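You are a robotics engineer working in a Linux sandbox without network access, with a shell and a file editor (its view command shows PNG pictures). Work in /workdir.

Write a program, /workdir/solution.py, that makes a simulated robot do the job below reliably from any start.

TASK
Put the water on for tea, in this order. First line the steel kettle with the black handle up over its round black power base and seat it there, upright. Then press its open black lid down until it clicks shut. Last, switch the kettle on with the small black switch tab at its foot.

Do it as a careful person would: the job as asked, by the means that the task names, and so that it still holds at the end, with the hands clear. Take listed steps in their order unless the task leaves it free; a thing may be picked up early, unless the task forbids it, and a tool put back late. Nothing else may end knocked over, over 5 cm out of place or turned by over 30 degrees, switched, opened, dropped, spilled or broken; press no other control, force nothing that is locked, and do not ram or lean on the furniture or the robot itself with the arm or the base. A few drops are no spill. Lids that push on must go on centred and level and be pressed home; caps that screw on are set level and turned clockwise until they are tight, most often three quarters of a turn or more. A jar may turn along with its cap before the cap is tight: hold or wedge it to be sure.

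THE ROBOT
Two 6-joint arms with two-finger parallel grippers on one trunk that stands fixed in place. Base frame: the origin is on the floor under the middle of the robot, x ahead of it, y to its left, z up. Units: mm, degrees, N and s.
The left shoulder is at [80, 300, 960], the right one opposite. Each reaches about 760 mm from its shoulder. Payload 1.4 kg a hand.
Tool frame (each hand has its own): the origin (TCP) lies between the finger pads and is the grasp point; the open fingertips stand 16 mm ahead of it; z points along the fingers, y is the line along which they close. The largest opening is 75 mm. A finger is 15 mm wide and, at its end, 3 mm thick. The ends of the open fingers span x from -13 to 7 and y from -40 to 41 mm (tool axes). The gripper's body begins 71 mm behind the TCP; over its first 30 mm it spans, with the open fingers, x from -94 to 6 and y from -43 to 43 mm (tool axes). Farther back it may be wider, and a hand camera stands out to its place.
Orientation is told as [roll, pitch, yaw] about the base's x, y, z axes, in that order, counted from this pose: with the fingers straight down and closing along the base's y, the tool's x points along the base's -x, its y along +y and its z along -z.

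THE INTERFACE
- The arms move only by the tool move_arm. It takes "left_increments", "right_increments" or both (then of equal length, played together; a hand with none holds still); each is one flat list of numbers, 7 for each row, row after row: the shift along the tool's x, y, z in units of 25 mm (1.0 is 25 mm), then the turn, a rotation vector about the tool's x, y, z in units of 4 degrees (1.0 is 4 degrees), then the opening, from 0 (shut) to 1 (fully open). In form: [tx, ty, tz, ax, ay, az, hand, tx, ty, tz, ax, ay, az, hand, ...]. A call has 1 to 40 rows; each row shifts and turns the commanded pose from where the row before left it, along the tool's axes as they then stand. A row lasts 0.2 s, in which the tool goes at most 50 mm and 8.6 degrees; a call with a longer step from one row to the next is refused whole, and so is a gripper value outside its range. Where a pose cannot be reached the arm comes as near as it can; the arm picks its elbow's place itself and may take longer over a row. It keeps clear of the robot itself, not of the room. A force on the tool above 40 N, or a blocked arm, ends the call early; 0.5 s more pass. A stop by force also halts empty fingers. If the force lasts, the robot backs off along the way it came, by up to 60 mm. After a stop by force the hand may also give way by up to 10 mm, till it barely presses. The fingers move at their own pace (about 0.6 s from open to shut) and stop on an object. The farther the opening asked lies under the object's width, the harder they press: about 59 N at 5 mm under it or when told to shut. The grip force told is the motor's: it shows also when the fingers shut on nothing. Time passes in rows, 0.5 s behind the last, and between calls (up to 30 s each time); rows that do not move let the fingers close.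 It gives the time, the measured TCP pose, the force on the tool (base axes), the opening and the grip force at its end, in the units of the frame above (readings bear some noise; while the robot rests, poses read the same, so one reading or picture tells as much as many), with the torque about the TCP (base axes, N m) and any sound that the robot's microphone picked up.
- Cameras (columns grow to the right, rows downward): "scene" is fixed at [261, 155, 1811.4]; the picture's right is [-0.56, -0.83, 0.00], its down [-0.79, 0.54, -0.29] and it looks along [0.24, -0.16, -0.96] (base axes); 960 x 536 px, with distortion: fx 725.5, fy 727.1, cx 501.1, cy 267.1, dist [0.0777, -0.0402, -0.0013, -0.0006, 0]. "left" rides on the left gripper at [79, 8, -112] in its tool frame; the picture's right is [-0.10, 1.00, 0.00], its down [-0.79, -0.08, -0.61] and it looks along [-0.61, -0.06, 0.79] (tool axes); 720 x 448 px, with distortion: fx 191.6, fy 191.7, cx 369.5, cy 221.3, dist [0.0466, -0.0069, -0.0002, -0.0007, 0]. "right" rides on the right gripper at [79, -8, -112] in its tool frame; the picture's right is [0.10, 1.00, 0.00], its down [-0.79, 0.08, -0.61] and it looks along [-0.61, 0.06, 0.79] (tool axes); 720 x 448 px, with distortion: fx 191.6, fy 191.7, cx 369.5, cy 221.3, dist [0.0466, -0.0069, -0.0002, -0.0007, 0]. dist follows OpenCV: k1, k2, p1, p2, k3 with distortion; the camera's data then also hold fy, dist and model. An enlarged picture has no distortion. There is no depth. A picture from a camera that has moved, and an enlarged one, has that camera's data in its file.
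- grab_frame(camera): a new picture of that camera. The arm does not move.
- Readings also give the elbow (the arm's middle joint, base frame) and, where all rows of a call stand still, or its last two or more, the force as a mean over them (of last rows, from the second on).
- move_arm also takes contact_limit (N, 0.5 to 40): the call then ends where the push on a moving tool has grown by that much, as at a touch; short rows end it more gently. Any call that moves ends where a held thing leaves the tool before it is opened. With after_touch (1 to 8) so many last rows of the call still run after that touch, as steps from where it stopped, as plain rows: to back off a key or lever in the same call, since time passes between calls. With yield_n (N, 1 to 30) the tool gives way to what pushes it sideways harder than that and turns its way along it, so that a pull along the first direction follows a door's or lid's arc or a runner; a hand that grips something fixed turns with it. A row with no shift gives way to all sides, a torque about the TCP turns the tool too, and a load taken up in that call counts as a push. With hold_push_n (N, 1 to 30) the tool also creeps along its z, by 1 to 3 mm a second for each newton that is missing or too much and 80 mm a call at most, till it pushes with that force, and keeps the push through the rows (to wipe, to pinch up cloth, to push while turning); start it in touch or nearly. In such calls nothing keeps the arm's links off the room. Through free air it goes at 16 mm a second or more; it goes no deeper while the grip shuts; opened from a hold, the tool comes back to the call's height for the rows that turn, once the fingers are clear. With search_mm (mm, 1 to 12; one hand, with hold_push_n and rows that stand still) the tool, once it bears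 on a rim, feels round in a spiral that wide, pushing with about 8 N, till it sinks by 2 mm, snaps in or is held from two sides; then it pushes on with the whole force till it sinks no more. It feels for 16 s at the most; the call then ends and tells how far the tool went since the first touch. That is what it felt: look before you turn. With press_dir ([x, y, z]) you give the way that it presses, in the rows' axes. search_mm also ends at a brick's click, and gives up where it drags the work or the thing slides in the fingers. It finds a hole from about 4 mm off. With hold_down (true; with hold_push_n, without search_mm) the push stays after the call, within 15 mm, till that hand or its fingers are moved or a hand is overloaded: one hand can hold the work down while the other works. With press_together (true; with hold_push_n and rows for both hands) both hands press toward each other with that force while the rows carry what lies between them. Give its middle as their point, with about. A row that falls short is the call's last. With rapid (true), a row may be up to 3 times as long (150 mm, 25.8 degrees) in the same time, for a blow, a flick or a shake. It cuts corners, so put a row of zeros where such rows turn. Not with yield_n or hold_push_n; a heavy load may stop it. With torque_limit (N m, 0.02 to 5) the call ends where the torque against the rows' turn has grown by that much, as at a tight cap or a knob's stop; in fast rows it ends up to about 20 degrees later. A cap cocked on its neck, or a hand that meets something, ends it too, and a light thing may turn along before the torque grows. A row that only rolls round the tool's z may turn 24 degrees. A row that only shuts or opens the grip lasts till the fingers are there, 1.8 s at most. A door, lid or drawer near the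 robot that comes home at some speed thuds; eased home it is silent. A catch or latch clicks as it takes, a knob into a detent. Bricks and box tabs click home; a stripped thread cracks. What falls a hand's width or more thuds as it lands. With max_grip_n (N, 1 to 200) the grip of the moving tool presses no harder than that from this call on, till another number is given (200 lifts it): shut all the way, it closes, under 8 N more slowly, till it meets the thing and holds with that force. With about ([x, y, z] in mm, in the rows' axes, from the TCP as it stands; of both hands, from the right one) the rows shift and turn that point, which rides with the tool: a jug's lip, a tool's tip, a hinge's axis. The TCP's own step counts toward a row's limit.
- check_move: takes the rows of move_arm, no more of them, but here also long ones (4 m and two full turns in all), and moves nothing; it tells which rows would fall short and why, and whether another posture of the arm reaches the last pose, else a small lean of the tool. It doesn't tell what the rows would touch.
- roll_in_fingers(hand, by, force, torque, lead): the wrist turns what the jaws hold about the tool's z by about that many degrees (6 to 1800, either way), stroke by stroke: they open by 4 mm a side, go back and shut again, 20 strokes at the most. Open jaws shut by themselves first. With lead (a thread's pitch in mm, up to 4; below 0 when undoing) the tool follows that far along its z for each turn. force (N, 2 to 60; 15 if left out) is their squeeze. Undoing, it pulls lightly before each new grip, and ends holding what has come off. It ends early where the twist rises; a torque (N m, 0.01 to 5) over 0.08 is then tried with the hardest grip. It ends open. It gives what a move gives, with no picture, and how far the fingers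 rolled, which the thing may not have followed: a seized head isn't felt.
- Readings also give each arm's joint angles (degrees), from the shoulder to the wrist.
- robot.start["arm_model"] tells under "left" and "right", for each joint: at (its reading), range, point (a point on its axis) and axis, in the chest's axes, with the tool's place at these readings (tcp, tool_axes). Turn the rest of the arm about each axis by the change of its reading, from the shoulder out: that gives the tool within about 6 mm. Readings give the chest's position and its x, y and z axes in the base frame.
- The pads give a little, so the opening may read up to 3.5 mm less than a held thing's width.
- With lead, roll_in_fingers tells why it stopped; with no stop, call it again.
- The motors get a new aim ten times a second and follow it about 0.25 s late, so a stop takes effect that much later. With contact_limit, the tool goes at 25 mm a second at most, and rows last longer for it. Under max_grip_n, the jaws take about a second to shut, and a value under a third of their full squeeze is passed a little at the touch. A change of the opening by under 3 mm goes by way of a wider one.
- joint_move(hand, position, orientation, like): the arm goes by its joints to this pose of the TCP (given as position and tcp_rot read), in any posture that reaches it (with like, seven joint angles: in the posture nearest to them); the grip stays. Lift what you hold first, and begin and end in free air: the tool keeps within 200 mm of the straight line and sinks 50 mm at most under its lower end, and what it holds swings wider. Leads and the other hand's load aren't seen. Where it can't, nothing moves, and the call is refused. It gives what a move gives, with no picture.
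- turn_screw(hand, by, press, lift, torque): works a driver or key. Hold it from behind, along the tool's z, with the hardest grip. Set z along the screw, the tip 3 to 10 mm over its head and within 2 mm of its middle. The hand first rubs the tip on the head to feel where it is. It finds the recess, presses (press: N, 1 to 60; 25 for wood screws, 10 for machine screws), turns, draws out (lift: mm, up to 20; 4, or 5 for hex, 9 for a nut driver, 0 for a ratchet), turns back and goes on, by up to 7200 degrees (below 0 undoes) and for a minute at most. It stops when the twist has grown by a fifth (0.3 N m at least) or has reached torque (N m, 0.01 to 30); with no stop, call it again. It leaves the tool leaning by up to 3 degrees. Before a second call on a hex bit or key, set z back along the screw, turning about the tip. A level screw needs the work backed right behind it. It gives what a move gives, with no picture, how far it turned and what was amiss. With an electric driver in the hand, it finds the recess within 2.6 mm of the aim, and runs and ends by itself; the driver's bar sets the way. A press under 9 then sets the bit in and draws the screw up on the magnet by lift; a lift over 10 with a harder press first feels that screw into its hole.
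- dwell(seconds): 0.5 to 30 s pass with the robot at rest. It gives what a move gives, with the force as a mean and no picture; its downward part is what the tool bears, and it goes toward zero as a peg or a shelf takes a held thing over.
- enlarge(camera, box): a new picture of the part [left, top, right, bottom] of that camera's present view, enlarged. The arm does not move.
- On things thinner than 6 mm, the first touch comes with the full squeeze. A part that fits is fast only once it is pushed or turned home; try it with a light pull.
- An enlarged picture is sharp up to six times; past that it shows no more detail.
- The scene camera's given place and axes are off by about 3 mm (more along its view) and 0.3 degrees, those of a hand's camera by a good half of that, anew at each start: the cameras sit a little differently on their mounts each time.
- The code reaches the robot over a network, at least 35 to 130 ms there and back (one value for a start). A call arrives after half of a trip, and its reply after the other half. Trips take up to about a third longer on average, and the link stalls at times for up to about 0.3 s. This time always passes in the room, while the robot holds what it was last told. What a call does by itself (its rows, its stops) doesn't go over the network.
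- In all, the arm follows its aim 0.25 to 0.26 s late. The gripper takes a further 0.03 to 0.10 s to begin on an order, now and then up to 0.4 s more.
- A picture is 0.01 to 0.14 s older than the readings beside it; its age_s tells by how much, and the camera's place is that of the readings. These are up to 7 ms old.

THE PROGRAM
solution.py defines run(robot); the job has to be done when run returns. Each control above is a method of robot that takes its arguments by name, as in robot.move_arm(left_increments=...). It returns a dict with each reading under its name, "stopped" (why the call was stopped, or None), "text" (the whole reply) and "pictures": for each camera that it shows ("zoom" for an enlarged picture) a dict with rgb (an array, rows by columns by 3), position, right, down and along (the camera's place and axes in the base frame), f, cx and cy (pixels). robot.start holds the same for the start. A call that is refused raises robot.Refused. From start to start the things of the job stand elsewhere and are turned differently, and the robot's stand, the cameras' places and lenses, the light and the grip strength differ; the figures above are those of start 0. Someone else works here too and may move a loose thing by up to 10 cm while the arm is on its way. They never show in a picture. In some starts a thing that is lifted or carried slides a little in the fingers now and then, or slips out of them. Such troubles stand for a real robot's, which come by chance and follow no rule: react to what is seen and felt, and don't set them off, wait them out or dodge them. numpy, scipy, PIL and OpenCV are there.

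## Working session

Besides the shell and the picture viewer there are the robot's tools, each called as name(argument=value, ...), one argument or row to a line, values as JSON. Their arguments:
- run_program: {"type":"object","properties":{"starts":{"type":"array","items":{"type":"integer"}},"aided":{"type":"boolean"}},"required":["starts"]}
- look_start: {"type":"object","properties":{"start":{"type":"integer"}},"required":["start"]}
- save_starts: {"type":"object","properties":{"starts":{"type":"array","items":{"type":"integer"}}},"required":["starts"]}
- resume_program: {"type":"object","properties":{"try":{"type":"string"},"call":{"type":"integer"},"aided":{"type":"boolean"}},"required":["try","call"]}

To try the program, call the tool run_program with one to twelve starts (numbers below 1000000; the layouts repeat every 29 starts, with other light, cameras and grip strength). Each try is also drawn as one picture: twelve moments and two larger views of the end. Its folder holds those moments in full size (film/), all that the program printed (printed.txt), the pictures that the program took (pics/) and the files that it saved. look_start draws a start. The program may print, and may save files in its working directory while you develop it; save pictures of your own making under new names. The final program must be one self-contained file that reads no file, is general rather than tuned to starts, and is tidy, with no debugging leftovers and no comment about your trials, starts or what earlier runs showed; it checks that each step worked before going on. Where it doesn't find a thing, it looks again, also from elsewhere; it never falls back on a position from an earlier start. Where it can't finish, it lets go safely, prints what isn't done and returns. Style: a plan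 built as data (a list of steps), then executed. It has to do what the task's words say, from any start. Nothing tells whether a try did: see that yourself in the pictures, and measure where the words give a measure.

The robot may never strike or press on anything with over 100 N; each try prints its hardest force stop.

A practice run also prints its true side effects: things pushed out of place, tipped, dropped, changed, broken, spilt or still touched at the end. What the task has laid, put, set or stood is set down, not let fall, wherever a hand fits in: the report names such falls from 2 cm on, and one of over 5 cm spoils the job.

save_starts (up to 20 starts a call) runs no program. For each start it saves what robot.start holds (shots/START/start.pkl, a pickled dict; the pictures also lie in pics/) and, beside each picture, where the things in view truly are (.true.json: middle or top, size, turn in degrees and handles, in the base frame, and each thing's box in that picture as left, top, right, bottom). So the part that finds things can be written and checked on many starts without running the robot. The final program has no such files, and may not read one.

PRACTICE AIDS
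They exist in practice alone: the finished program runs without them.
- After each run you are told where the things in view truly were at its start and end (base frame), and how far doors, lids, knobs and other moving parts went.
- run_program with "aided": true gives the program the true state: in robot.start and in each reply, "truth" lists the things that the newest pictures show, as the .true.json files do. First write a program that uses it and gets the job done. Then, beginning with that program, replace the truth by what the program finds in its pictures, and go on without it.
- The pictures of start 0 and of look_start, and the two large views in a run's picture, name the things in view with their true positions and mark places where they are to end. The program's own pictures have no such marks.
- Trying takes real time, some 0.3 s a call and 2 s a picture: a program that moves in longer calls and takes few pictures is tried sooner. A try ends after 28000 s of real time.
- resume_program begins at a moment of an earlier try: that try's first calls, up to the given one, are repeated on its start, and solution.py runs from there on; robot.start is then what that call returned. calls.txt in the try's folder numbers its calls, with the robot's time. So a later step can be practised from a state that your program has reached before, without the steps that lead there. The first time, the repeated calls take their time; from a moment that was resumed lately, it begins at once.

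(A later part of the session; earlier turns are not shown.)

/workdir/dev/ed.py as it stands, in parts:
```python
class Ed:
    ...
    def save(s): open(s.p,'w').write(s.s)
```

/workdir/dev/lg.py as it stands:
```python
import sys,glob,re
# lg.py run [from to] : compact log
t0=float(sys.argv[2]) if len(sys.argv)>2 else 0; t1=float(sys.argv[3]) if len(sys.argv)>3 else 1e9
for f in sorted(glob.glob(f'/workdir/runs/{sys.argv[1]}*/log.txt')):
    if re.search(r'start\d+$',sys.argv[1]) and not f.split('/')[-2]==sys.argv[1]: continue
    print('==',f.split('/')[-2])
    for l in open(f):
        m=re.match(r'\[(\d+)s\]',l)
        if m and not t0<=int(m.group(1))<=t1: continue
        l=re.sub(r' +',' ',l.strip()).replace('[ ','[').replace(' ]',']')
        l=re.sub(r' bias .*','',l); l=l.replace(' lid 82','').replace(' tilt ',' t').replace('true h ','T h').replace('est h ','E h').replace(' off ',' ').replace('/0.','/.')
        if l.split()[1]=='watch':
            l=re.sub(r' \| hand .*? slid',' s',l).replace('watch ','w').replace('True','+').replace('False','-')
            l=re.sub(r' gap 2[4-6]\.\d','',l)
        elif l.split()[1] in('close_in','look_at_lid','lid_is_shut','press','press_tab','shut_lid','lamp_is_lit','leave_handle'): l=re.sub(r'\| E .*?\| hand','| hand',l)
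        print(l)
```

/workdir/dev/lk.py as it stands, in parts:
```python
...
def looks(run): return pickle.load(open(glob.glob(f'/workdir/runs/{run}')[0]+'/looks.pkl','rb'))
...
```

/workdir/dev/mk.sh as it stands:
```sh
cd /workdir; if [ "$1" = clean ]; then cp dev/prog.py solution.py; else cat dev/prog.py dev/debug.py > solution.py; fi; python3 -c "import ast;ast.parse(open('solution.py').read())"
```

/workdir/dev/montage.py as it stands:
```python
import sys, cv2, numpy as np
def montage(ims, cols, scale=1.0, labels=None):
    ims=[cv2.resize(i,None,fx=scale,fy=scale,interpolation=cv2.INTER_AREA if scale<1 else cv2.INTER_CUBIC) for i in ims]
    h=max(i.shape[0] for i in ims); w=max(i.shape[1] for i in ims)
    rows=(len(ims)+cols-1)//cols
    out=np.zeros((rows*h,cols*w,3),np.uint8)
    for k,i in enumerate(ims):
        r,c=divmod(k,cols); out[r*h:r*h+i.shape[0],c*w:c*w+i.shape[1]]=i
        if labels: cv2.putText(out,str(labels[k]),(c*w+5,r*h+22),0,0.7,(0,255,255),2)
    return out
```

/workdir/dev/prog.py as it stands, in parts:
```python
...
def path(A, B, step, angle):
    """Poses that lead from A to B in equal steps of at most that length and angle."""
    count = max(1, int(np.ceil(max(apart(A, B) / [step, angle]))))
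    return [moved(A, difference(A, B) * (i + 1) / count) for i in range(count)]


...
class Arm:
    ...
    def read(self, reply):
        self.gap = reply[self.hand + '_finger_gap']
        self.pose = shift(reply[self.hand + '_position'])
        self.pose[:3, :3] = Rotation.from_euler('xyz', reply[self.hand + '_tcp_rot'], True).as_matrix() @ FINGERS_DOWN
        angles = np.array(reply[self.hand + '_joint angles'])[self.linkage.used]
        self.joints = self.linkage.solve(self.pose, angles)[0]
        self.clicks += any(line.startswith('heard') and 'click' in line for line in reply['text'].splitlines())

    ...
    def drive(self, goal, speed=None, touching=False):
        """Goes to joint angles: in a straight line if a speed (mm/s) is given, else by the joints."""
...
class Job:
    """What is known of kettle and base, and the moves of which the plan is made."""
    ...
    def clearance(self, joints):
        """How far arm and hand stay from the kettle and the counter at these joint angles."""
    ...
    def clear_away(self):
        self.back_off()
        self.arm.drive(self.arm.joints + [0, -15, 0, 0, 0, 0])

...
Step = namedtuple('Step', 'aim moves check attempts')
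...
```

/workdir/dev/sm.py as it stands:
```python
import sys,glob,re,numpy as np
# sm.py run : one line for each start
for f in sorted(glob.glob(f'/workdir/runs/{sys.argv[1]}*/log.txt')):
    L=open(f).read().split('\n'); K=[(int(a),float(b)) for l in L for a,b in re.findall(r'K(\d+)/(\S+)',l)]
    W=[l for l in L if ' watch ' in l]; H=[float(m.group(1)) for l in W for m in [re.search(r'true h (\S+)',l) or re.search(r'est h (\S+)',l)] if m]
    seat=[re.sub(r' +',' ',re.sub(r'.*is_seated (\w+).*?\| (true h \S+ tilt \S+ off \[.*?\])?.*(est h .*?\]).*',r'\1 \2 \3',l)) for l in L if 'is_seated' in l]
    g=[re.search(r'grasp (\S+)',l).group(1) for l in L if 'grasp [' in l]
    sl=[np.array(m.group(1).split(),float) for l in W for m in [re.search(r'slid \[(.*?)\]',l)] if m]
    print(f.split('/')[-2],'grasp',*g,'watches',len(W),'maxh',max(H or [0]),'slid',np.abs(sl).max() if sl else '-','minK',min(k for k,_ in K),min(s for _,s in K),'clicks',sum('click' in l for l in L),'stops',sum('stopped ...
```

run_program(
  starts=[118,119,122,123,124,125,126,127,128,129,130,131],
  aided=true,
)

```text
start 118: the program ran to its end; ended at 116 s after 113 calls; force stops 0; side effects: none; picture: runs/059_start118/film.png
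truly, at the start (base frame, mm): kettle middle [516.0, -70.0, 858.0], turned -176.0 degrees; kettle base top [709.0, 127.0, 777.0], turned -25.0 degrees; kettle lid middle [494.0, -72.0, 1016.0], turned to 81.8 degrees (shut 0.0, open 82.0); kettle switch middle [485.0, 25.0, 782.0], turned to 0.0 degrees (shut 0.0, open 14.0); gym card middle [676.0, -208.0, 761.0], turned -130.0 degrees; library card middle [729.0, -261.0, 761.0], turned -135.0 degrees; kettle base middle [709.0, 127.0, 771.0], turned 65.0 degrees; old drive middle [799.0, -389.0, 765.0], turned -50.0 degrees; card shredder power button middle [822.0, -252.0, 930.0], slid to -0.0 (shut 0.0, open 2.0)
truly, at the end (base frame, mm): kettle middle [682.0, 109.0, 874.0], turned -148.0 degrees; kettle lid middle [706.0, 124.0, 975.0], turned to -0.0 degrees (shut 0.0, open 82.0); kettle switch middle [612.0, 178.0, 789.0], turned to 14.0 degrees (shut 0.0, open 14.0); kettle base middle [709.0, 127.0, 771.0], turned 65.0 degrees; gym card middle [676.0, -208.0, 761.0], turned -130.0 degrees; library card middle [729.0, -261.0, 761.0], turned -135.0 degrees
truly, parts that move: kettle lid turns from 0 (shut) to 82 (open) degrees: 81.8 at the start, -0 to 82 on the way, -0 at the end; kettle switch turns from 0 (shut) to 14 (open) degrees: 0 at the start, 0 to 14 on the way, 14 at the end; card shredder power button slides from 0 (shut) to 2 (open) mm: -0 at the start, -0 to -0 on the way, -0 at the end
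The kettle is on its base, shut and switched on.

start 119: the program ran to its end; ended at 102 s after 107 calls; force stops 0; side effects: none; picture: runs/059_start119/film.png
truly, at the start (base frame, mm): kettle middle [550.0, 77.0, 858.0], turned -149.0 degrees; kettle base top [733.0, 267.0, 777.0], turned -125.0 degrees; kettle lid middle [532.0, 66.0, 1016.0], turned to 81.8 degrees (shut 0.0, open 82.0); kettle switch middle [480.0, 148.0, 782.0], turned to 0.0 degrees (shut 0.0, open 14.0); gym card middle [665.0, -127.0, 761.0], turned -130.0 degrees; kettle base middle [733.0, 267.0, 771.0], turned -35.0 degrees; library card middle [718.0, -180.0, 761.0], turned -135.0 degrees; old drive middle [799.0, -247.0, 765.0], turned -50.0 degrees
truly, at the end (base frame, mm): kettle middle [710.0, 245.0, 874.0], turned -136.0 degrees; kettle lid middle [731.0, 264.0, 975.0], turned to -0.0 degrees (shut 0.0, open 82.0); kettle switch middle [627.0, 298.0, 789.0], turned to 14.0 degrees (shut 0.0, open 14.0); kettle base middle [733.0, 267.0, 771.0], turned -35.0 degrees
truly, parts that move: kettle lid turns from 0 (shut) to 82 (open) degrees: 81.8 at the start, -0 to 81.9 on the way, -0 at the end; kettle switch turns from 0 (shut) to 14 (open) degrees: 0 at the start, 0 to 14 on the way, 14 at the end; card shredder power button slides from 0 (shut) to 2 (open) mm: -0 at the start, -0 to -0 on the way, -0 at the end
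The kettle is on its base, shut and switched on.

start 122: the program ran to its end; ended at 102 s after 112 calls; force stops 0; side effects: none; picture: runs/059_start122/film.png
truly, at the start (base frame, mm): kettle middle [509.0, -57.0, 858.0], turned -135.0 degrees; kettle base top [727.0, 113.0, 777.0], turned -133.0 degrees; kettle lid middle [494.0, -73.0, 1016.0], turned to 81.8 degrees (shut 0.0, open 82.0); kettle switch middle [424.0, -6.0, 782.0], turned to 0.0 degrees (shut 0.0, open 14.0); gym card middle [626.0, -187.0, 761.0], turned -130.0 degrees; library card middle [680.0, -240.0, 761.0], turned -135.0 degrees; old drive middle [764.0, -354.0, 765.0], turned -50.0 degrees; kettle base middle [727.0, 113.0, 771.0], turned -43.0 degrees; card shredder power button middle [787.0, -217.0, 930.0], slid to -0.0 (shut 0.0, open 2.0); card shredder middle [799.0, -120.0, 860.0], turned -45.0 degrees
truly, at the end (base frame, mm): kettle middle [699.0, 98.0, 874.0], turned -149.0 degrees; kettle lid middle [723.0, 112.0, 975.0], turned to -0.0 degrees (shut 0.0, open 82.0); kettle switch middle [629.0, 167.0, 789.0], turned to 14.0 degrees (shut 0.0, open 14.0); kettle base middle [727.0, 113.0, 771.0], turned -43.0 degrees; gym card middle [626.0, -187.0, 761.0], turned -130.0 degrees; library card middle [680.0, -240.0, 761.0], turned -135.0 degrees; card shredder middle [799.0, -120.0, 860.0], turned -45.0 degrees; old drive middle [764.0, -354.0, 765.0], turned -50.0 degrees; card shredder plug middle [946.0, 27.0, 890.0], turned -45.0 degrees
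truly, parts that move: kettle lid turns from 0 (shut) to 82 (open) degrees: 81.8 at the start, -0 to 81.8 on the way, -0 at the end; kettle switch turns from 0 (shut) to 14 (open) degrees: 0 at the start, 0 to 14 on the way, 14 at the end; card shredder power button slides from 0 (shut) to 2 (open) mm: -0 at the start, -0 to -0 on the way, -0 at the end
The kettle is on its base, shut and switched on.

start 123: the program ran to its end; ended at 107 s after 112 calls; force stops 0; side effects: none; picture: runs/059_start123/film.png
truly, at the start (base frame, mm): kettle middle [512.0, -93.0, 858.0], turned 141.0 degrees; kettle base top [704.0, 52.0, 777.0], turned 111.0 degrees; kettle lid middle [495.0, -79.0, 1016.0], turned to 81.8 degrees (shut 0.0, open 82.0); kettle switch middle [554.0, -2.0, 782.0], turned to 0.0 degrees (shut 0.0, open 14.0); gym card middle [622.0, -226.0, 761.0], turned -130.0 degrees; library card middle [675.0, -279.0, 761.0], turned -135.0 degrees; kettle base middle [704.0, 52.0, 771.0], turned -159.0 degrees; old drive middle [799.0, -389.0, 765.0], turned -50.0 degrees; card shredder power button middle [822.0, -252.0, 930.0], slid to -0.0 (shut 0.0, open 2.0)
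truly, at the end (base frame, mm): kettle middle [674.0, 39.0, 874.0], turned -155.0 degrees; kettle lid middle [700.0, 50.0, 975.0], turned to -0.0 degrees (shut 0.0, open 82.0); kettle switch middle [613.0, 116.0, 789.0], turned to 14.0 degrees (shut 0.0, open 14.0); kettle base middle [704.0, 52.0, 771.0], turned -159.0 degrees; gym card middle [622.0, -226.0, 761.0], turned -130.0 degrees; library card middle [675.0, -279.0, 761.0], turned -135.0 degrees
truly, parts that move: kettle lid turns from 0 (shut) to 82 (open) degrees: 81.8 at the start, -0 to 81.8 on the way, -0 at the end; kettle switch turns from 0 (shut) to 14 (open) degrees: 0 at the start, 0 to 14 on the way, 14 at the end; card shredder power button slides from 0 (shut) to 2 (open) mm: -0 at the start, -0 to -0 on the way, -0 at the end
The kettle is on its base, shut and switched on.

start 124: the program ran to its end; ended at 107 s after 112 calls; force stops 0; side effects: none; picture: runs/059_start124/film.png
truly, at the start (base frame, mm): kettle middle [555.0, -76.0, 858.0], turned -135.0 degrees; kettle base top [723.0, 160.0, 777.0], turned 48.0 degrees; kettle lid middle [540.0, -92.0, 1016.0], turned to 81.8 degrees (shut 0.0, open 82.0); kettle switch middle [469.0, -25.0, 782.0], turned to 0.0 degrees (shut 0.0, open 14.0); gym card middle [672.0, -206.0, 761.0], turned -130.0 degrees; library card middle [725.0, -259.0, 761.0], turned -135.0 degrees; kettle base middle [723.0, 160.0, 771.0], turned 138.0 degrees; old drive middle [799.0, -318.0, 765.0], turned -50.0 degrees; card shredder power button middle [822.0, -182.0, 930.0], slid to -0.0 (shut 0.0, open 2.0)
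truly, at the end (base frame, mm): kettle middle [694.0, 140.0, 874.0], turned -145.0 degrees; kettle lid middle [717.0, 155.0, 975.0], turned to -0.0 degrees (shut 0.0, open 82.0); kettle switch middle [620.0, 205.0, 789.0], turned to 14.0 degrees (shut 0.0, open 14.0); kettle base middle [723.0, 160.0, 771.0], turned 138.0 degrees; gym card middle [672.0, -206.0, 761.0], turned -130.0 degrees; library card middle [725.0, -259.0, 761.0], turned -135.0 degrees; card shredder middle [834.0, -85.0, 860.0], turned -45.0 degrees
truly, parts that move: kettle lid turns from 0 (shut) to 82 (open) degrees: 81.8 at the start, -0 to 81.8 on the way, -0 at the end; kettle switch turns from 0 (shut) to 14 (open) degrees: 0 at the start, 0 to 14 on the way, 14 at the end; card shredder power button slides from 0 (shut) to 2 (open) mm: -0 at the start, -0 to -0 on the way, -0 at the end; drive dock erase button slides from 0 (shut) to 2 (open) mm: -0 at the start, -0 to -0 on the way, -0 at the end
The kettle is on its base, shut and switched on.

start 125: the program ran to its end; ended at 99 s after 108 calls; force stops 0; side effects: none; picture: runs/059_start125/film.png
truly, at the start (base frame, mm): kettle middle [538.0, 5.0, 858.0], turned -131.0 degrees; kettle base top [680.0, 243.0, 777.0], turned 129.0 degrees; kettle lid middle [524.0, -12.0, 1016.0], turned to 81.8 degrees (shut 0.0, open 82.0); kettle switch middle [449.0, 50.0, 782.0], turned to 0.0 degrees (shut 0.0, open 14.0); kettle base middle [680.0, 243.0, 771.0], turned -141.0 degrees; gym card middle [675.0, -138.0, 761.0], turned -130.0 degrees; library card middle [728.0, -191.0, 761.0], turned -135.0 degrees; old drive middle [799.0, -247.0, 765.0], turned -50.0 degrees
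truly, at the end (base frame, mm): kettle middle [656.0, 219.0, 874.0], turned -140.0 degrees; kettle lid middle [678.0, 237.0, 975.0], turned to -0.0 degrees (shut 0.0, open 82.0); kettle switch middle [576.0, 277.0, 789.0], turned to 14.0 degrees (shut 0.0, open 14.0); kettle base middle [679.0, 243.0, 771.0], turned -141.0 degrees
truly, parts that move: kettle lid turns from 0 (shut) to 82 (open) degrees: 81.8 at the start, -0 to 81.9 on the way, -0 at the end; kettle switch turns from 0 (shut) to 14 (open) degrees: 0 at the start, 0 to 14 on the way, 14 at the end; card shredder power button slides from 0 (shut) to 2 (open) mm: -0 at the start, -0 to -0 on the way, -0 at the end; drive dock erase button slides from 0 (shut) to 2 (open) mm: -0 at the start, -0 to -0 on the way, -0 at the end
The kettle is on its base, shut and switched on.

start 126: the program ran to its end; ended at 107 s after 109 calls; force stops 0; side effects: none; picture: runs/059_start126/film.png
truly, at the start (base frame, mm): kettle middle [541.0, -17.0, 858.0], turned 178.0 degrees; kettle base top [747.0, 161.0, 777.0], turned 68.0 degrees; kettle lid middle [519.0, -16.0, 1016.0], turned to 81.8 degrees (shut 0.0, open 82.0); kettle switch middle [520.0, 81.0, 782.0], turned to 0.0 degrees (shut 0.0, open 14.0); gym card middle [682.0, -132.0, 761.0], turned -130.0 degrees; library card middle [735.0, -185.0, 761.0], turned -135.0 degrees; kettle base middle [747.0, 161.0, 771.0], turned 158.0 degrees; old drive middle [799.0, -318.0, 765.0], turned -50.0 degrees; card shredder power button middle [822.0, -182.0, 930.0], slid to -0.0 (shut 0.0, open 2.0)
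truly, at the end (base frame, mm): kettle middle [720.0, 144.0, 874.0], turned -146.0 degrees; kettle lid middle [744.0, 159.0, 975.0], turned to -0.0 degrees (shut 0.0, open 82.0); kettle switch middle [647.0, 209.0, 789.0], turned to 14.0 degrees (shut 0.0, open 14.0); kettle base middle [747.0, 161.0, 771.0], turned 158.0 degrees; card shredder middle [834.0, -85.0, 860.0], turned -45.0 degrees
truly, parts that move: kettle lid turns from 0 (shut) to 82 (open) degrees: 81.8 at the start, -0 to 81.9 on the way, -0 at the end; kettle switch turns from 0 (shut) to 14 (open) degrees: 0 at the start, 0 to 14 on the way, 14 at the end; card shredder power button slides from 0 (shut) to 2 (open) mm: -0 at the start, -0 to -0 on the way, -0 at the end
The kettle is on its base, shut and switched on.

start 127: the program ran to its end; ended at 108 s after 111 calls; force stops 0; side effects: none; picture: runs/059_start127/film.png
truly, at the start (base frame, mm): kettle middle [493.0, -84.0, 858.0], turned -135.0 degrees; kettle base top [629.0, 137.0, 777.0], turned -86.0 degrees; kettle lid middle [478.0, -100.0, 1016.0], turned to 81.8 degrees (shut 0.0, open 82.0); kettle switch middle [407.0, -33.0, 782.0], turned to 0.0 degrees (shut 0.0, open 14.0); gym card middle [610.0, -214.0, 761.0], turned -130.0 degrees; library card middle [663.0, -267.0, 761.0], turned -135.0 degrees; kettle base middle [629.0, 137.0, 771.0], turned 4.0 degrees; old drive middle [728.0, -318.0, 765.0], turned -50.0 degrees; card shredder power button middle [752.0, -182.0, 930.0], slid to -0.0 (shut 0.0, open 2.0); card shredder middle [764.0, -85.0, 860.0], turned -45.0 degrees; backup drive middle [799.0, -389.0, 765.0], turned -45.0 degrees
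truly, at the end (base frame, mm): kettle middle [602.0, 121.0, 874.0], turned -150.0 degrees; kettle lid middle [627.0, 134.0, 975.0], turned to -0.0 degrees (shut 0.0, open 82.0); kettle switch middle [534.0, 192.0, 789.0], turned to 14.0 degrees (shut 0.0, open 14.0); kettle base middle [629.0, 137.0, 771.0], turned 4.0 degrees; gym card middle [610.0, -214.0, 761.0], turned -130.0 degrees; library card middle [663.0, -267.0, 761.0], turned -135.0 degrees; old drive middle [728.0, -318.0, 765.0], turned -50.0 degrees; card shredder middle [764.0, -85.0, 860.0], turned -45.0 degrees
truly, parts that move: kettle lid turns from 0 (shut) to 82 (open) degrees: 81.8 at the start, -0 to 82 on the way, -0 at the end; kettle switch turns from 0 (shut) to 14 (open) degrees: 0 at the start, 0 to 14 on the way, 14 at the end; card shredder power button slides from 0 (shut) to 2 (open) mm: -0 at the start, -0 to -0 on the way, -0 at the end; drive dock erase button slides from 0 (shut) to 2 (open) mm: -0 at the start, -0 to -0 on the way, -0 at the end
The kettle is on its base, shut and switched on.

start 128: the program ran to its end; ended at 110 s after 111 calls; force stops 0; side effects: none; picture: runs/059_start128/film.png
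truly, at the start (base frame, mm): kettle middle [507.0, 47.0, 858.0], turned -147.0 degrees; kettle base top [726.0, 223.0, 777.0], turned 121.0 degrees; kettle lid middle [489.0, 34.0, 1016.0], turned to 81.8 degrees (shut 0.0, open 82.0); kettle switch middle [434.0, 114.0, 782.0], turned to 0.0 degrees (shut 0.0, open 14.0); gym card middle [669.0, -132.0, 761.0], turned -130.0 degrees; kettle base middle [726.0, 223.0, 771.0], turned -149.0 degrees; library card middle [722.0, -185.0, 761.0], turned -135.0 degrees; old drive middle [799.0, -247.0, 765.0], turned -50.0 degrees
truly, at the end (base frame, mm): kettle middle [701.0, 203.0, 874.0], turned -142.0 degrees; kettle lid middle [723.0, 220.0, 975.0], turned to -0.0 degrees (shut 0.0, open 82.0); kettle switch middle [623.0, 263.0, 789.0], turned to 14.0 degrees (shut 0.0, open 14.0); kettle base middle [726.0, 223.0, 771.0], turned -149.0 degrees; card shredder middle [834.0, -14.0, 860.0], turned -45.0 degrees
truly, parts that move: kettle lid turns from 0 (shut) to 82 (open) degrees: 81.8 at the start, -0 to 81.9 on the way, -0 at the end; kettle switch turns from 0 (shut) to 14 (open) degrees: 0 at the start, 0 to 14 on the way, 14 at the end; card shredder power button slides from 0 (shut) to 2 (open) mm: -0 at the start, -0 to -0 on the way, -0 at the end
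The kettle is on its base, shut and switched on.

start 129: the program ran to its end; ended at 115 s after 117 calls; force stops 0; side effects: none; picture: runs/059_start129/film.png
truly, at the start (base frame, mm): kettle middle [547.0, -68.0, 858.0], turned -135.0 degrees; kettle base top [682.0, 150.0, 777.0], turned 148.0 degrees; kettle lid middle [532.0, -84.0, 1016.0], turned to 81.8 degrees (shut 0.0, open 82.0); kettle switch middle [462.0, -17.0, 782.0], turned to 0.0 degrees (shut 0.0, open 14.0); gym card middle [665.0, -198.0, 761.0], turned -130.0 degrees; kettle base middle [682.0, 150.0, 771.0], turned -122.0 degrees; library card middle [718.0, -251.0, 761.0], turned -135.0 degrees; old drive middle [799.0, -318.0, 765.0], turned -50.0 degrees; card shredder power button middle [822.0, -182.0, 930.0], slid to -0.0 (shut 0.0, open 2.0)
truly, at the end (base frame, mm): kettle middle [656.0, 133.0, 874.0], turned -148.0 degrees; kettle lid middle [680.0, 147.0, 975.0], turned to -0.0 degrees (shut 0.0, open 82.0); kettle switch middle [585.0, 201.0, 789.0], turned to 14.0 degrees (shut 0.0, open 14.0); kettle base middle [682.0, 150.0, 771.0], turned -122.0 degrees; gym card middle [665.0, -198.0, 761.0], turned -130.0 degrees; library card middle [718.0, -251.0, 761.0], turned -135.0 degrees
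truly, parts that move: kettle lid turns from 0 (shut) to 82 (open) degrees: 81.8 at the start, -0 to 81.9 on the way, -0 at the end; kettle switch turns from 0 (shut) to 14 (open) degrees: 0 at the start, 0 to 14 on the way, 14 at the end; card shredder power button slides from 0 (shut) to 2 (open) mm: -0 at the start, -0 to -0 on the way, -0 at the end; drive dock erase button slides from 0 (shut) to 2 (open) mm: -0 at the start, -0 to -0 on the way, -0 at the end
The kettle is on its base, shut and switched on.

start 130: the program ran to its end; ended at 98 s after 106 calls; force stops 0; side effects: none; picture: runs/059_start130/film.png
truly, at the start (base frame, mm): kettle middle [509.0, -101.0, 858.0], turned -135.0 degrees; kettle base top [672.0, 139.0, 777.0], turned -5.0 degrees; kettle lid middle [494.0, -116.0, 1016.0], turned to 81.8 degrees (shut 0.0, open 82.0); kettle switch middle [424.0, -49.0, 782.0], turned to 0.0 degrees (shut 0.0, open 14.0); gym card middle [626.0, -231.0, 761.0], turned -130.0 degrees; library card middle [680.0, -284.0, 761.0], turned -135.0 degrees; kettle base middle [672.0, 139.0, 771.0], turned 85.0 degrees; old drive middle [764.0, -354.0, 765.0], turned -50.0 degrees; card shredder power button middle [787.0, -217.0, 930.0], slid to -0.0 (shut 0.0, open 2.0); card shredder middle [799.0, -120.0, 860.0], turned -45.0 degrees
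truly, at the end (base frame, mm): kettle middle [643.0, 120.0, 874.0], turned -149.0 degrees; kettle lid middle [668.0, 134.0, 975.0], turned to -0.0 degrees (shut 0.0, open 82.0); kettle switch middle [574.0, 190.0, 789.0], turned to 14.0 degrees (shut 0.0, open 14.0); kettle base middle [672.0, 139.0, 771.0], turned 85.0 degrees; gym card middle [626.0, -231.0, 761.0], turned -130.0 degrees; library card middle [680.0, -284.0, 761.0], turned -135.0 degrees; old drive middle [764.0, -354.0, 765.0], turned -50.0 degrees
truly, parts that move: kettle lid turns from 0 (shut) to 82 (open) degrees: 81.8 at the start, -0 to 81.9 on the way, -0 at the end; kettle switch turns from 0 (shut) to 14 (open) degrees: 0 at the start, 0 to 14 on the way, 14 at the end; card shredder power button slides from 0 (shut) to 2 (open) mm: -0 at the start, -0 to -0 on the way, -0 at the end; drive dock erase button slides from 0 (shut) to 2 (open) mm: -0 at the start, -0 to -0 on the way, -0 at the end
The kettle is on its base, shut and switched on.

start 131: the program ran to its end; ended at 149 s after 171 calls; force stops 0; side effects: none; picture: runs/059_start131/film.png
truly, at the start (base frame, mm): kettle middle [517.0, 24.0, 858.0], turned 131.0 degrees; kettle base top [683.0, 240.0, 777.0], turned -122.0 degrees; kettle lid middle [502.0, 40.0, 1016.0], turned to 81.8 degrees (shut 0.0, open 82.0); kettle switch middle [574.0, 105.0, 782.0], turned to 0.0 degrees (shut 0.0, open 14.0); kettle base middle [683.0, 240.0, 771.0], turned -32.0 degrees; gym card middle [677.0, -65.0, 761.0], turned -130.0 degrees; library card middle [730.0, -118.0, 761.0], turned -135.0 degrees; old drive middle [799.0, -247.0, 765.0], turned -50.0 degrees
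truly, at the end (base frame, mm): kettle middle [661.0, 219.0, 874.0], turned -140.0 degrees; kettle lid middle [683.0, 237.0, 975.0], turned to -0.0 degrees (shut 0.0, open 82.0); kettle switch middle [582.0, 277.0, 789.0], turned to 14.0 degrees (shut 0.0, open 14.0); kettle base middle [683.0, 240.0, 771.0], turned -32.0 degrees
truly, parts that move: kettle lid turns from 0 (shut) to 82 (open) degrees: 81.8 at the start, -0 to 82 on the way, -0 at the end; kettle switch turns from 0 (shut) to 14 (open) degrees: 0 at the start, 0 to 14 on the way, 14 at the end; card shredder power button slides from 0 (shut) to 2 (open) mm: -0 at the start, -0 to -0 on the way, -0 at the end
The kettle is on its base, shut and switched on.
```

```bash
cd /workdir && python3 dev/sm.py 059 | cut -c1-250; python3 dev/lg.py 059_start124 55 2000 | cut -c1-200; grep -n "" runs/059_start124/calls.txt | sed -n 78,115p | cut -c1-150
```

```text
059_start118 grasp [0] watches 11 maxh 42.0 slid 2.2 minK 69 0.84 clicks 2 stops 0 refused 0 trouble 0 | True true h 16 tilt 0.2 off [-0.2 -1.2] est h 17 tilt 0.0/0.6 off [1.1 0.2] [116s] real 213 cpu 35
059_start119 grasp [0] watches 10 maxh 43.0 slid 1.5 minK 69 0.91 clicks 2 stops 0 refused 0 trouble 0 | True true h 16 tilt 0.0 off [ 0.3 -0.2] est h 17 tilt 0.0/0.7 off [0.1 1.2] [102s] real 194 cpu 26
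059_start122 grasp [0] watches 11 maxh 41.0 slid 1.8 minK 63 0.9 clicks 2 stops 0 refused 0 trouble 0 | True true h 16 tilt 0.0 off [-1. 0.6] est h 17 tilt 0.0/0.8 off [0.3 1.4] [102s] real 171 cpu 25
059_start123 grasp [0] watches 11 maxh 43.0 slid 2.7 minK 72 0.85 clicks 2 stops 0 refused 0 trouble 0 | True true h 16 tilt 0.3 off [0.1 0.1] est h 17 tilt 0.0/0.6 off [0.2 1. ] [107s] real 197 cpu 26
059_start124 grasp [0] watches 11 maxh 44.0 slid 4.2 minK 66 0.88 clicks 2 stops 0 refused 0 trouble 0 | True true h 16 tilt 0.2 off [-2.6 -2.2] est h 16 tilt 0.0/0.7 off [-1. -1.2] [107s] real 200 cpu 26
059_start125 grasp [0] watches 11 maxh 42.0 slid 2.5 minK 71 0.9 clicks 2 stops 0 refused 0 trouble 0 | True true h 16 tilt 0.1 off [ 1.3 -3.5] est h 17 tilt 0.0/0.4 off [ 0.9 -1.9] [99s] real 188 cpu 26
059_start126 grasp [0] watches 11 maxh 44.0 slid 3.1 minK 63 0.86 clicks 2 stops 0 refused 0 trouble 0 | True true h 16 tilt 0.2 off [-0.9 0.7] est h 16 tilt 0.0/0.7 off [1.6 1. ] [107s] real 195 cpu 25
059_start127 grasp [0] watches 11 maxh 40.0 slid 3.6 minK 70 0.88 clicks 2 stops 0 refused 0 trouble 0 | True true h 16 tilt 0.1 off [ 0.6 -0.3] est h 17 tilt 0.0/0.7 off [ 0.9 -0.1] [108s] real 197 cpu 26
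059_start128 grasp [0] watches 12 maxh 41.0 slid 2.3 minK 68 0.84 clicks 2 stops 0 refused 1 trouble 0 | True true h 16 tilt 0.1 off [-0.5 -0.6] est h 16 tilt 0.0/0.4 off [-0.1 0.1] [110s] real 212 cpu 31
059_start129 grasp [0] watches 12 maxh 37.0 slid 2.6 minK 74 0.88 clicks 2 stops 0 refused 0 trouble 0 | True true h 16 tilt 0.2 off [ 0.6 -0.2] est h 17 tilt 0.0/0.4 off [1.2 0.6] [115s] real 201 cpu 27
059_start130 grasp [0] watches 11 maxh 41.0 slid 2.9 minK 70 0.88 clicks 2 stops 0 refused 0 trouble 0 | True true h 16 tilt 0.3 off [-1.6 -3.1] est h 17 tilt 0.0/0.5 off [-1.2 -1.6] [98s] real 188 cpu 27
059_start131 grasp [2] [0] watches 16 maxh 42.0 slid 1.6 minK 68 0.84 clicks 2 stops 0 refused 0 trouble 0 | True true h 16 tilt 0.2 off [ 2. -0.3] est h 17 tilt 0.0/0.6 off [2.2 0.1] [149s] real 253 cpu 31
== 059_start124
[55s] w+ K98/.92 K109/.96 B40/.89 | T h23 t1.0 [-3.4 1.4] | E h20 t0.5/.9 [-0.1 2.1] s [-1.4 4.2 2.3] F 49.9
[55s] carry_kettle | T h23 t1.0 [-3.4 1.4] | E h20 t0.5/.9 [-0.1 2.1] | hand [94.4 -2.7 178.4] slid [-1.4 4.2 2.3] gap 26.0 F 49.9
[62s] set_down | T h16 t0.2 [-2.6 -2.2] | E h4 t1.1/.9 [-5.9 -1.2] | hand [94.4 -2.7 178.4]
[65s] leave_handle K95/.95 | T h16 t0.2 [-2.6 -2.2] | hand [163.8 -64.9 197.5]
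[65s] is_seated True K100/.97 K125/.95 B43/.98 | T h16 t0.2 [-2.6 -2.2] | E h16 t0.0/.7 [-1. -1.2] | hand [165.6 -64.5 197.7]
[75s] close_in K127/.98 K125/.99 | T h16 t0.2 [-2.6 -2.2] | hand [129.7 -6.3 288.6]
[78s] reply ['heard: click']
[86s] press | T h16 t0.2 [-2.6 -2.2] lid -0 | hand [-9.2 -6.2 259.5]
[88s] shut_lid | T h16 t0.2 [-2.6 -2.2] lid -0 | hand [125.9 -4. 305.8]
[88s] lid_is_shut True K134/.99 LID=0 | T h16 t0.2 [-2.6 -2.2] lid -0 | hand [121.6 -5.5 306.9]
[96s] close_in K106/.95 K72/.96 | T h16 t0.2 [-2.6 -2.2] lid -0 | hand [65. -114.7 71.6]
[100s] close_in K74/.91 K66/.88 | T h16 t0.2 [-2.6 -2.2] lid -0 | hand [62. -107.8 49.7]
[102s] reply ['heard: click']
[104s] press | T h16 t0.2 [-2.6 -2.2] lid -0 | hand [61.5 -107.4 58.2]
[104s] press_tab | T h16 t0.2 [-2.6 -2.2] lid -0 | hand [61.5 -107.4 58.2]
[104s] lamp_is_lit True K67/.91 | T h16 t0.2 [-2.6 -2.2] lid -0 | hand [60.9 -107.4 56.5]
[107s] real 200 cpu 26
78:78 71.8 s joint_move
79:79 72.0 s grab_frame
80:80 73.6 s move_arm
81:81 74.4 s move_arm
82:82 75.2 s move_arm
83:83 75.3 s grab_frame
84:84 77.9 s move_arm
85:85 79.1 s move_arm
86:86 80.3 s move_arm
87:87 82.7 s move_arm
88:88 84.2 s move_arm
89:89 86.3 s move_arm
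90:90 88.0 s move_arm
91:91 88.0 s grab_frame
92:92 89.3 s joint_move
93:93 90.3 s joint_move
94:94 91.3 s joint_move
95:95 92.3 s joint_move
96:96 93.1 s joint_move
97:97 93.2 s grab_frame
98:98 94.8 s move_arm
99:99 95.6 s move_arm
100:100 96.4 s move_arm
101:101 96.5 s grab_frame
102:102 97.7 s move_arm
103:103 98.5 s move_arm
104:104 99.3 s move_arm
105:105 99.3 s grab_frame
106:106 100.3 s move_arm
107:107 100.5 s grab_frame
108:108 102.5 s move_arm
109:109 104.1 s move_arm
110:110 104.2 s grab_frame
111:111 105.8 s move_arm
112:112 106.7 s joint_move
```

View /workdir/runs/059_start131/film.png

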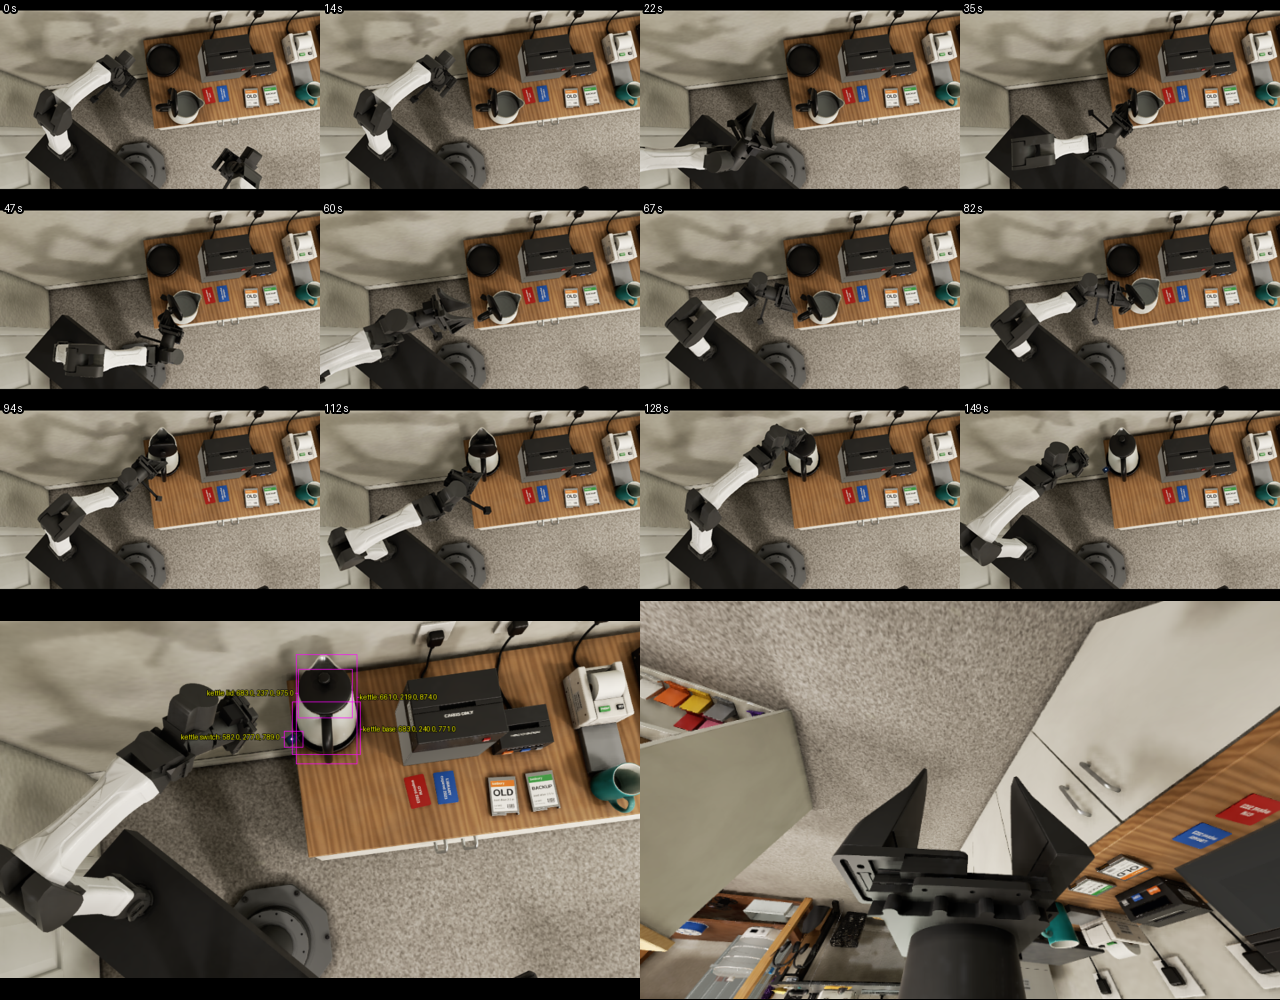

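```bash
cd /workdir && python3 - <<'E'
import sys; sys.path.insert(0,'dev'); from ed import Ed
e=Ed()
e.rep("""        self.arm.drive(self.arm.joints + [0, -15, 0, 0, 0, 0])
""","""        self.arm.drive(self.arm.joints + [0, -15, 0, 0, 0, 0])

    def hand_is_clear(self):
        return self.clearance(self.arm.joints) > 40
""")
e.rep("""    Step('switch the kettle on', [Job.press_tab], Job.lamp_is_lit, 3),
""","""    Step('switch the kettle on', [Job.press_tab], Job.lamp_is_lit, 3),
    Step('take the hand clear', [Job.clear_away], Job.hand_is_clear, 2),
""")
e.rep("""    job.clear_away()
    print(""","""    print(""")
e.save()
E
cat > dev/t47.py <<'E'
from lk import *
import types
st=pickle.load(open('/workdir/shots/119/start.pkl','rb'))
out=[]
for d in sorted(glob.glob('/workdir/runs/05[29]_start*')):
    L=pickle.load(open(d+'/looks.pkl','rb')); j=Job(types.SimpleNamespace(start=st)); vars(j).update(L[-1]['state'])
    q=np.array(open(d+'/joints.txt').read().split('\n')[-2].split()[15:21],float); j.arm.gap=0.
    out.append(round(j.clearance(q)))
print(out)
E
cd dev && python3 t47.py; cd .. && sh dev/mk.sh clean && cmp solution.py dev/prog.py && tail -45 solution.py && grep -n "open(\|pickle\|truth\|import" solution.py
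```

```text
[97, 102, 90, 98, 112, 86, 92, 100, 90, 93, 84, 93, 102, 94, 99, 98, 110, 83, 107, 85, 90, 103, 98, 108]
        self.near = self.kettle


# ---------------------------------------------------------------------------- the plan

Step = namedtuple('Step', 'aim moves check attempts')

PLAN = [
    Step('seat the kettle on its base',
         [Job.make_room, Job.survey, Job.gauge_counter, Job.make_handy, Job.keep_lid_open, Job.approach_handle,
          Job.take_handle, Job.lift_kettle, Job.carry_kettle, Job.lower_kettle, Job.leave_handle],
         Job.is_seated, 10),
    Step('press the lid shut', [Job.shut_lid], Job.lid_is_shut, 3),
    Step('switch the kettle on', [Job.press_tab], Job.lamp_is_lit, 3),
    Step('take the hand clear', [Job.clear_away], Job.hand_is_clear, 2),
]


def carry_out(job, step):
    """Makes the step's moves, anew if need be, till its check shows that it is done."""
    setbacks = Trouble, job.robot.Refused
    for _ in range(step.attempts):
        try:
            for move in step.moves:
                move(job)
        except setbacks as setback:
            print(f'While trying to {step.aim}: {setback}.')
            with suppress(*setbacks):
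                job.recover()
        if job.grip is not None:
            return False
        with suppress(*setbacks):
            if step.check(job):
                return True
            job.back_off()
    return False


def run(robot):
    job = Job(robot)
    for number, step in enumerate(PLAN):
        if not carry_out(job, step):
            print('Not done: ' + '; '.join(left.aim for left in PLAN[number:]) + '.')
            return
    print('The kettle is on its base, shut and switched on.')
7:from collections import namedtuple
8:from contextlib import suppress
9:from functools import partial
11:import cv2
12:import numpy as np
13:from scipy.interpolate import splev, splprep
14:from scipy.spatial.distance import cdist
15:from scipy.spatial.transform import Rotation
1096:    def keep_lid_open(self):
```

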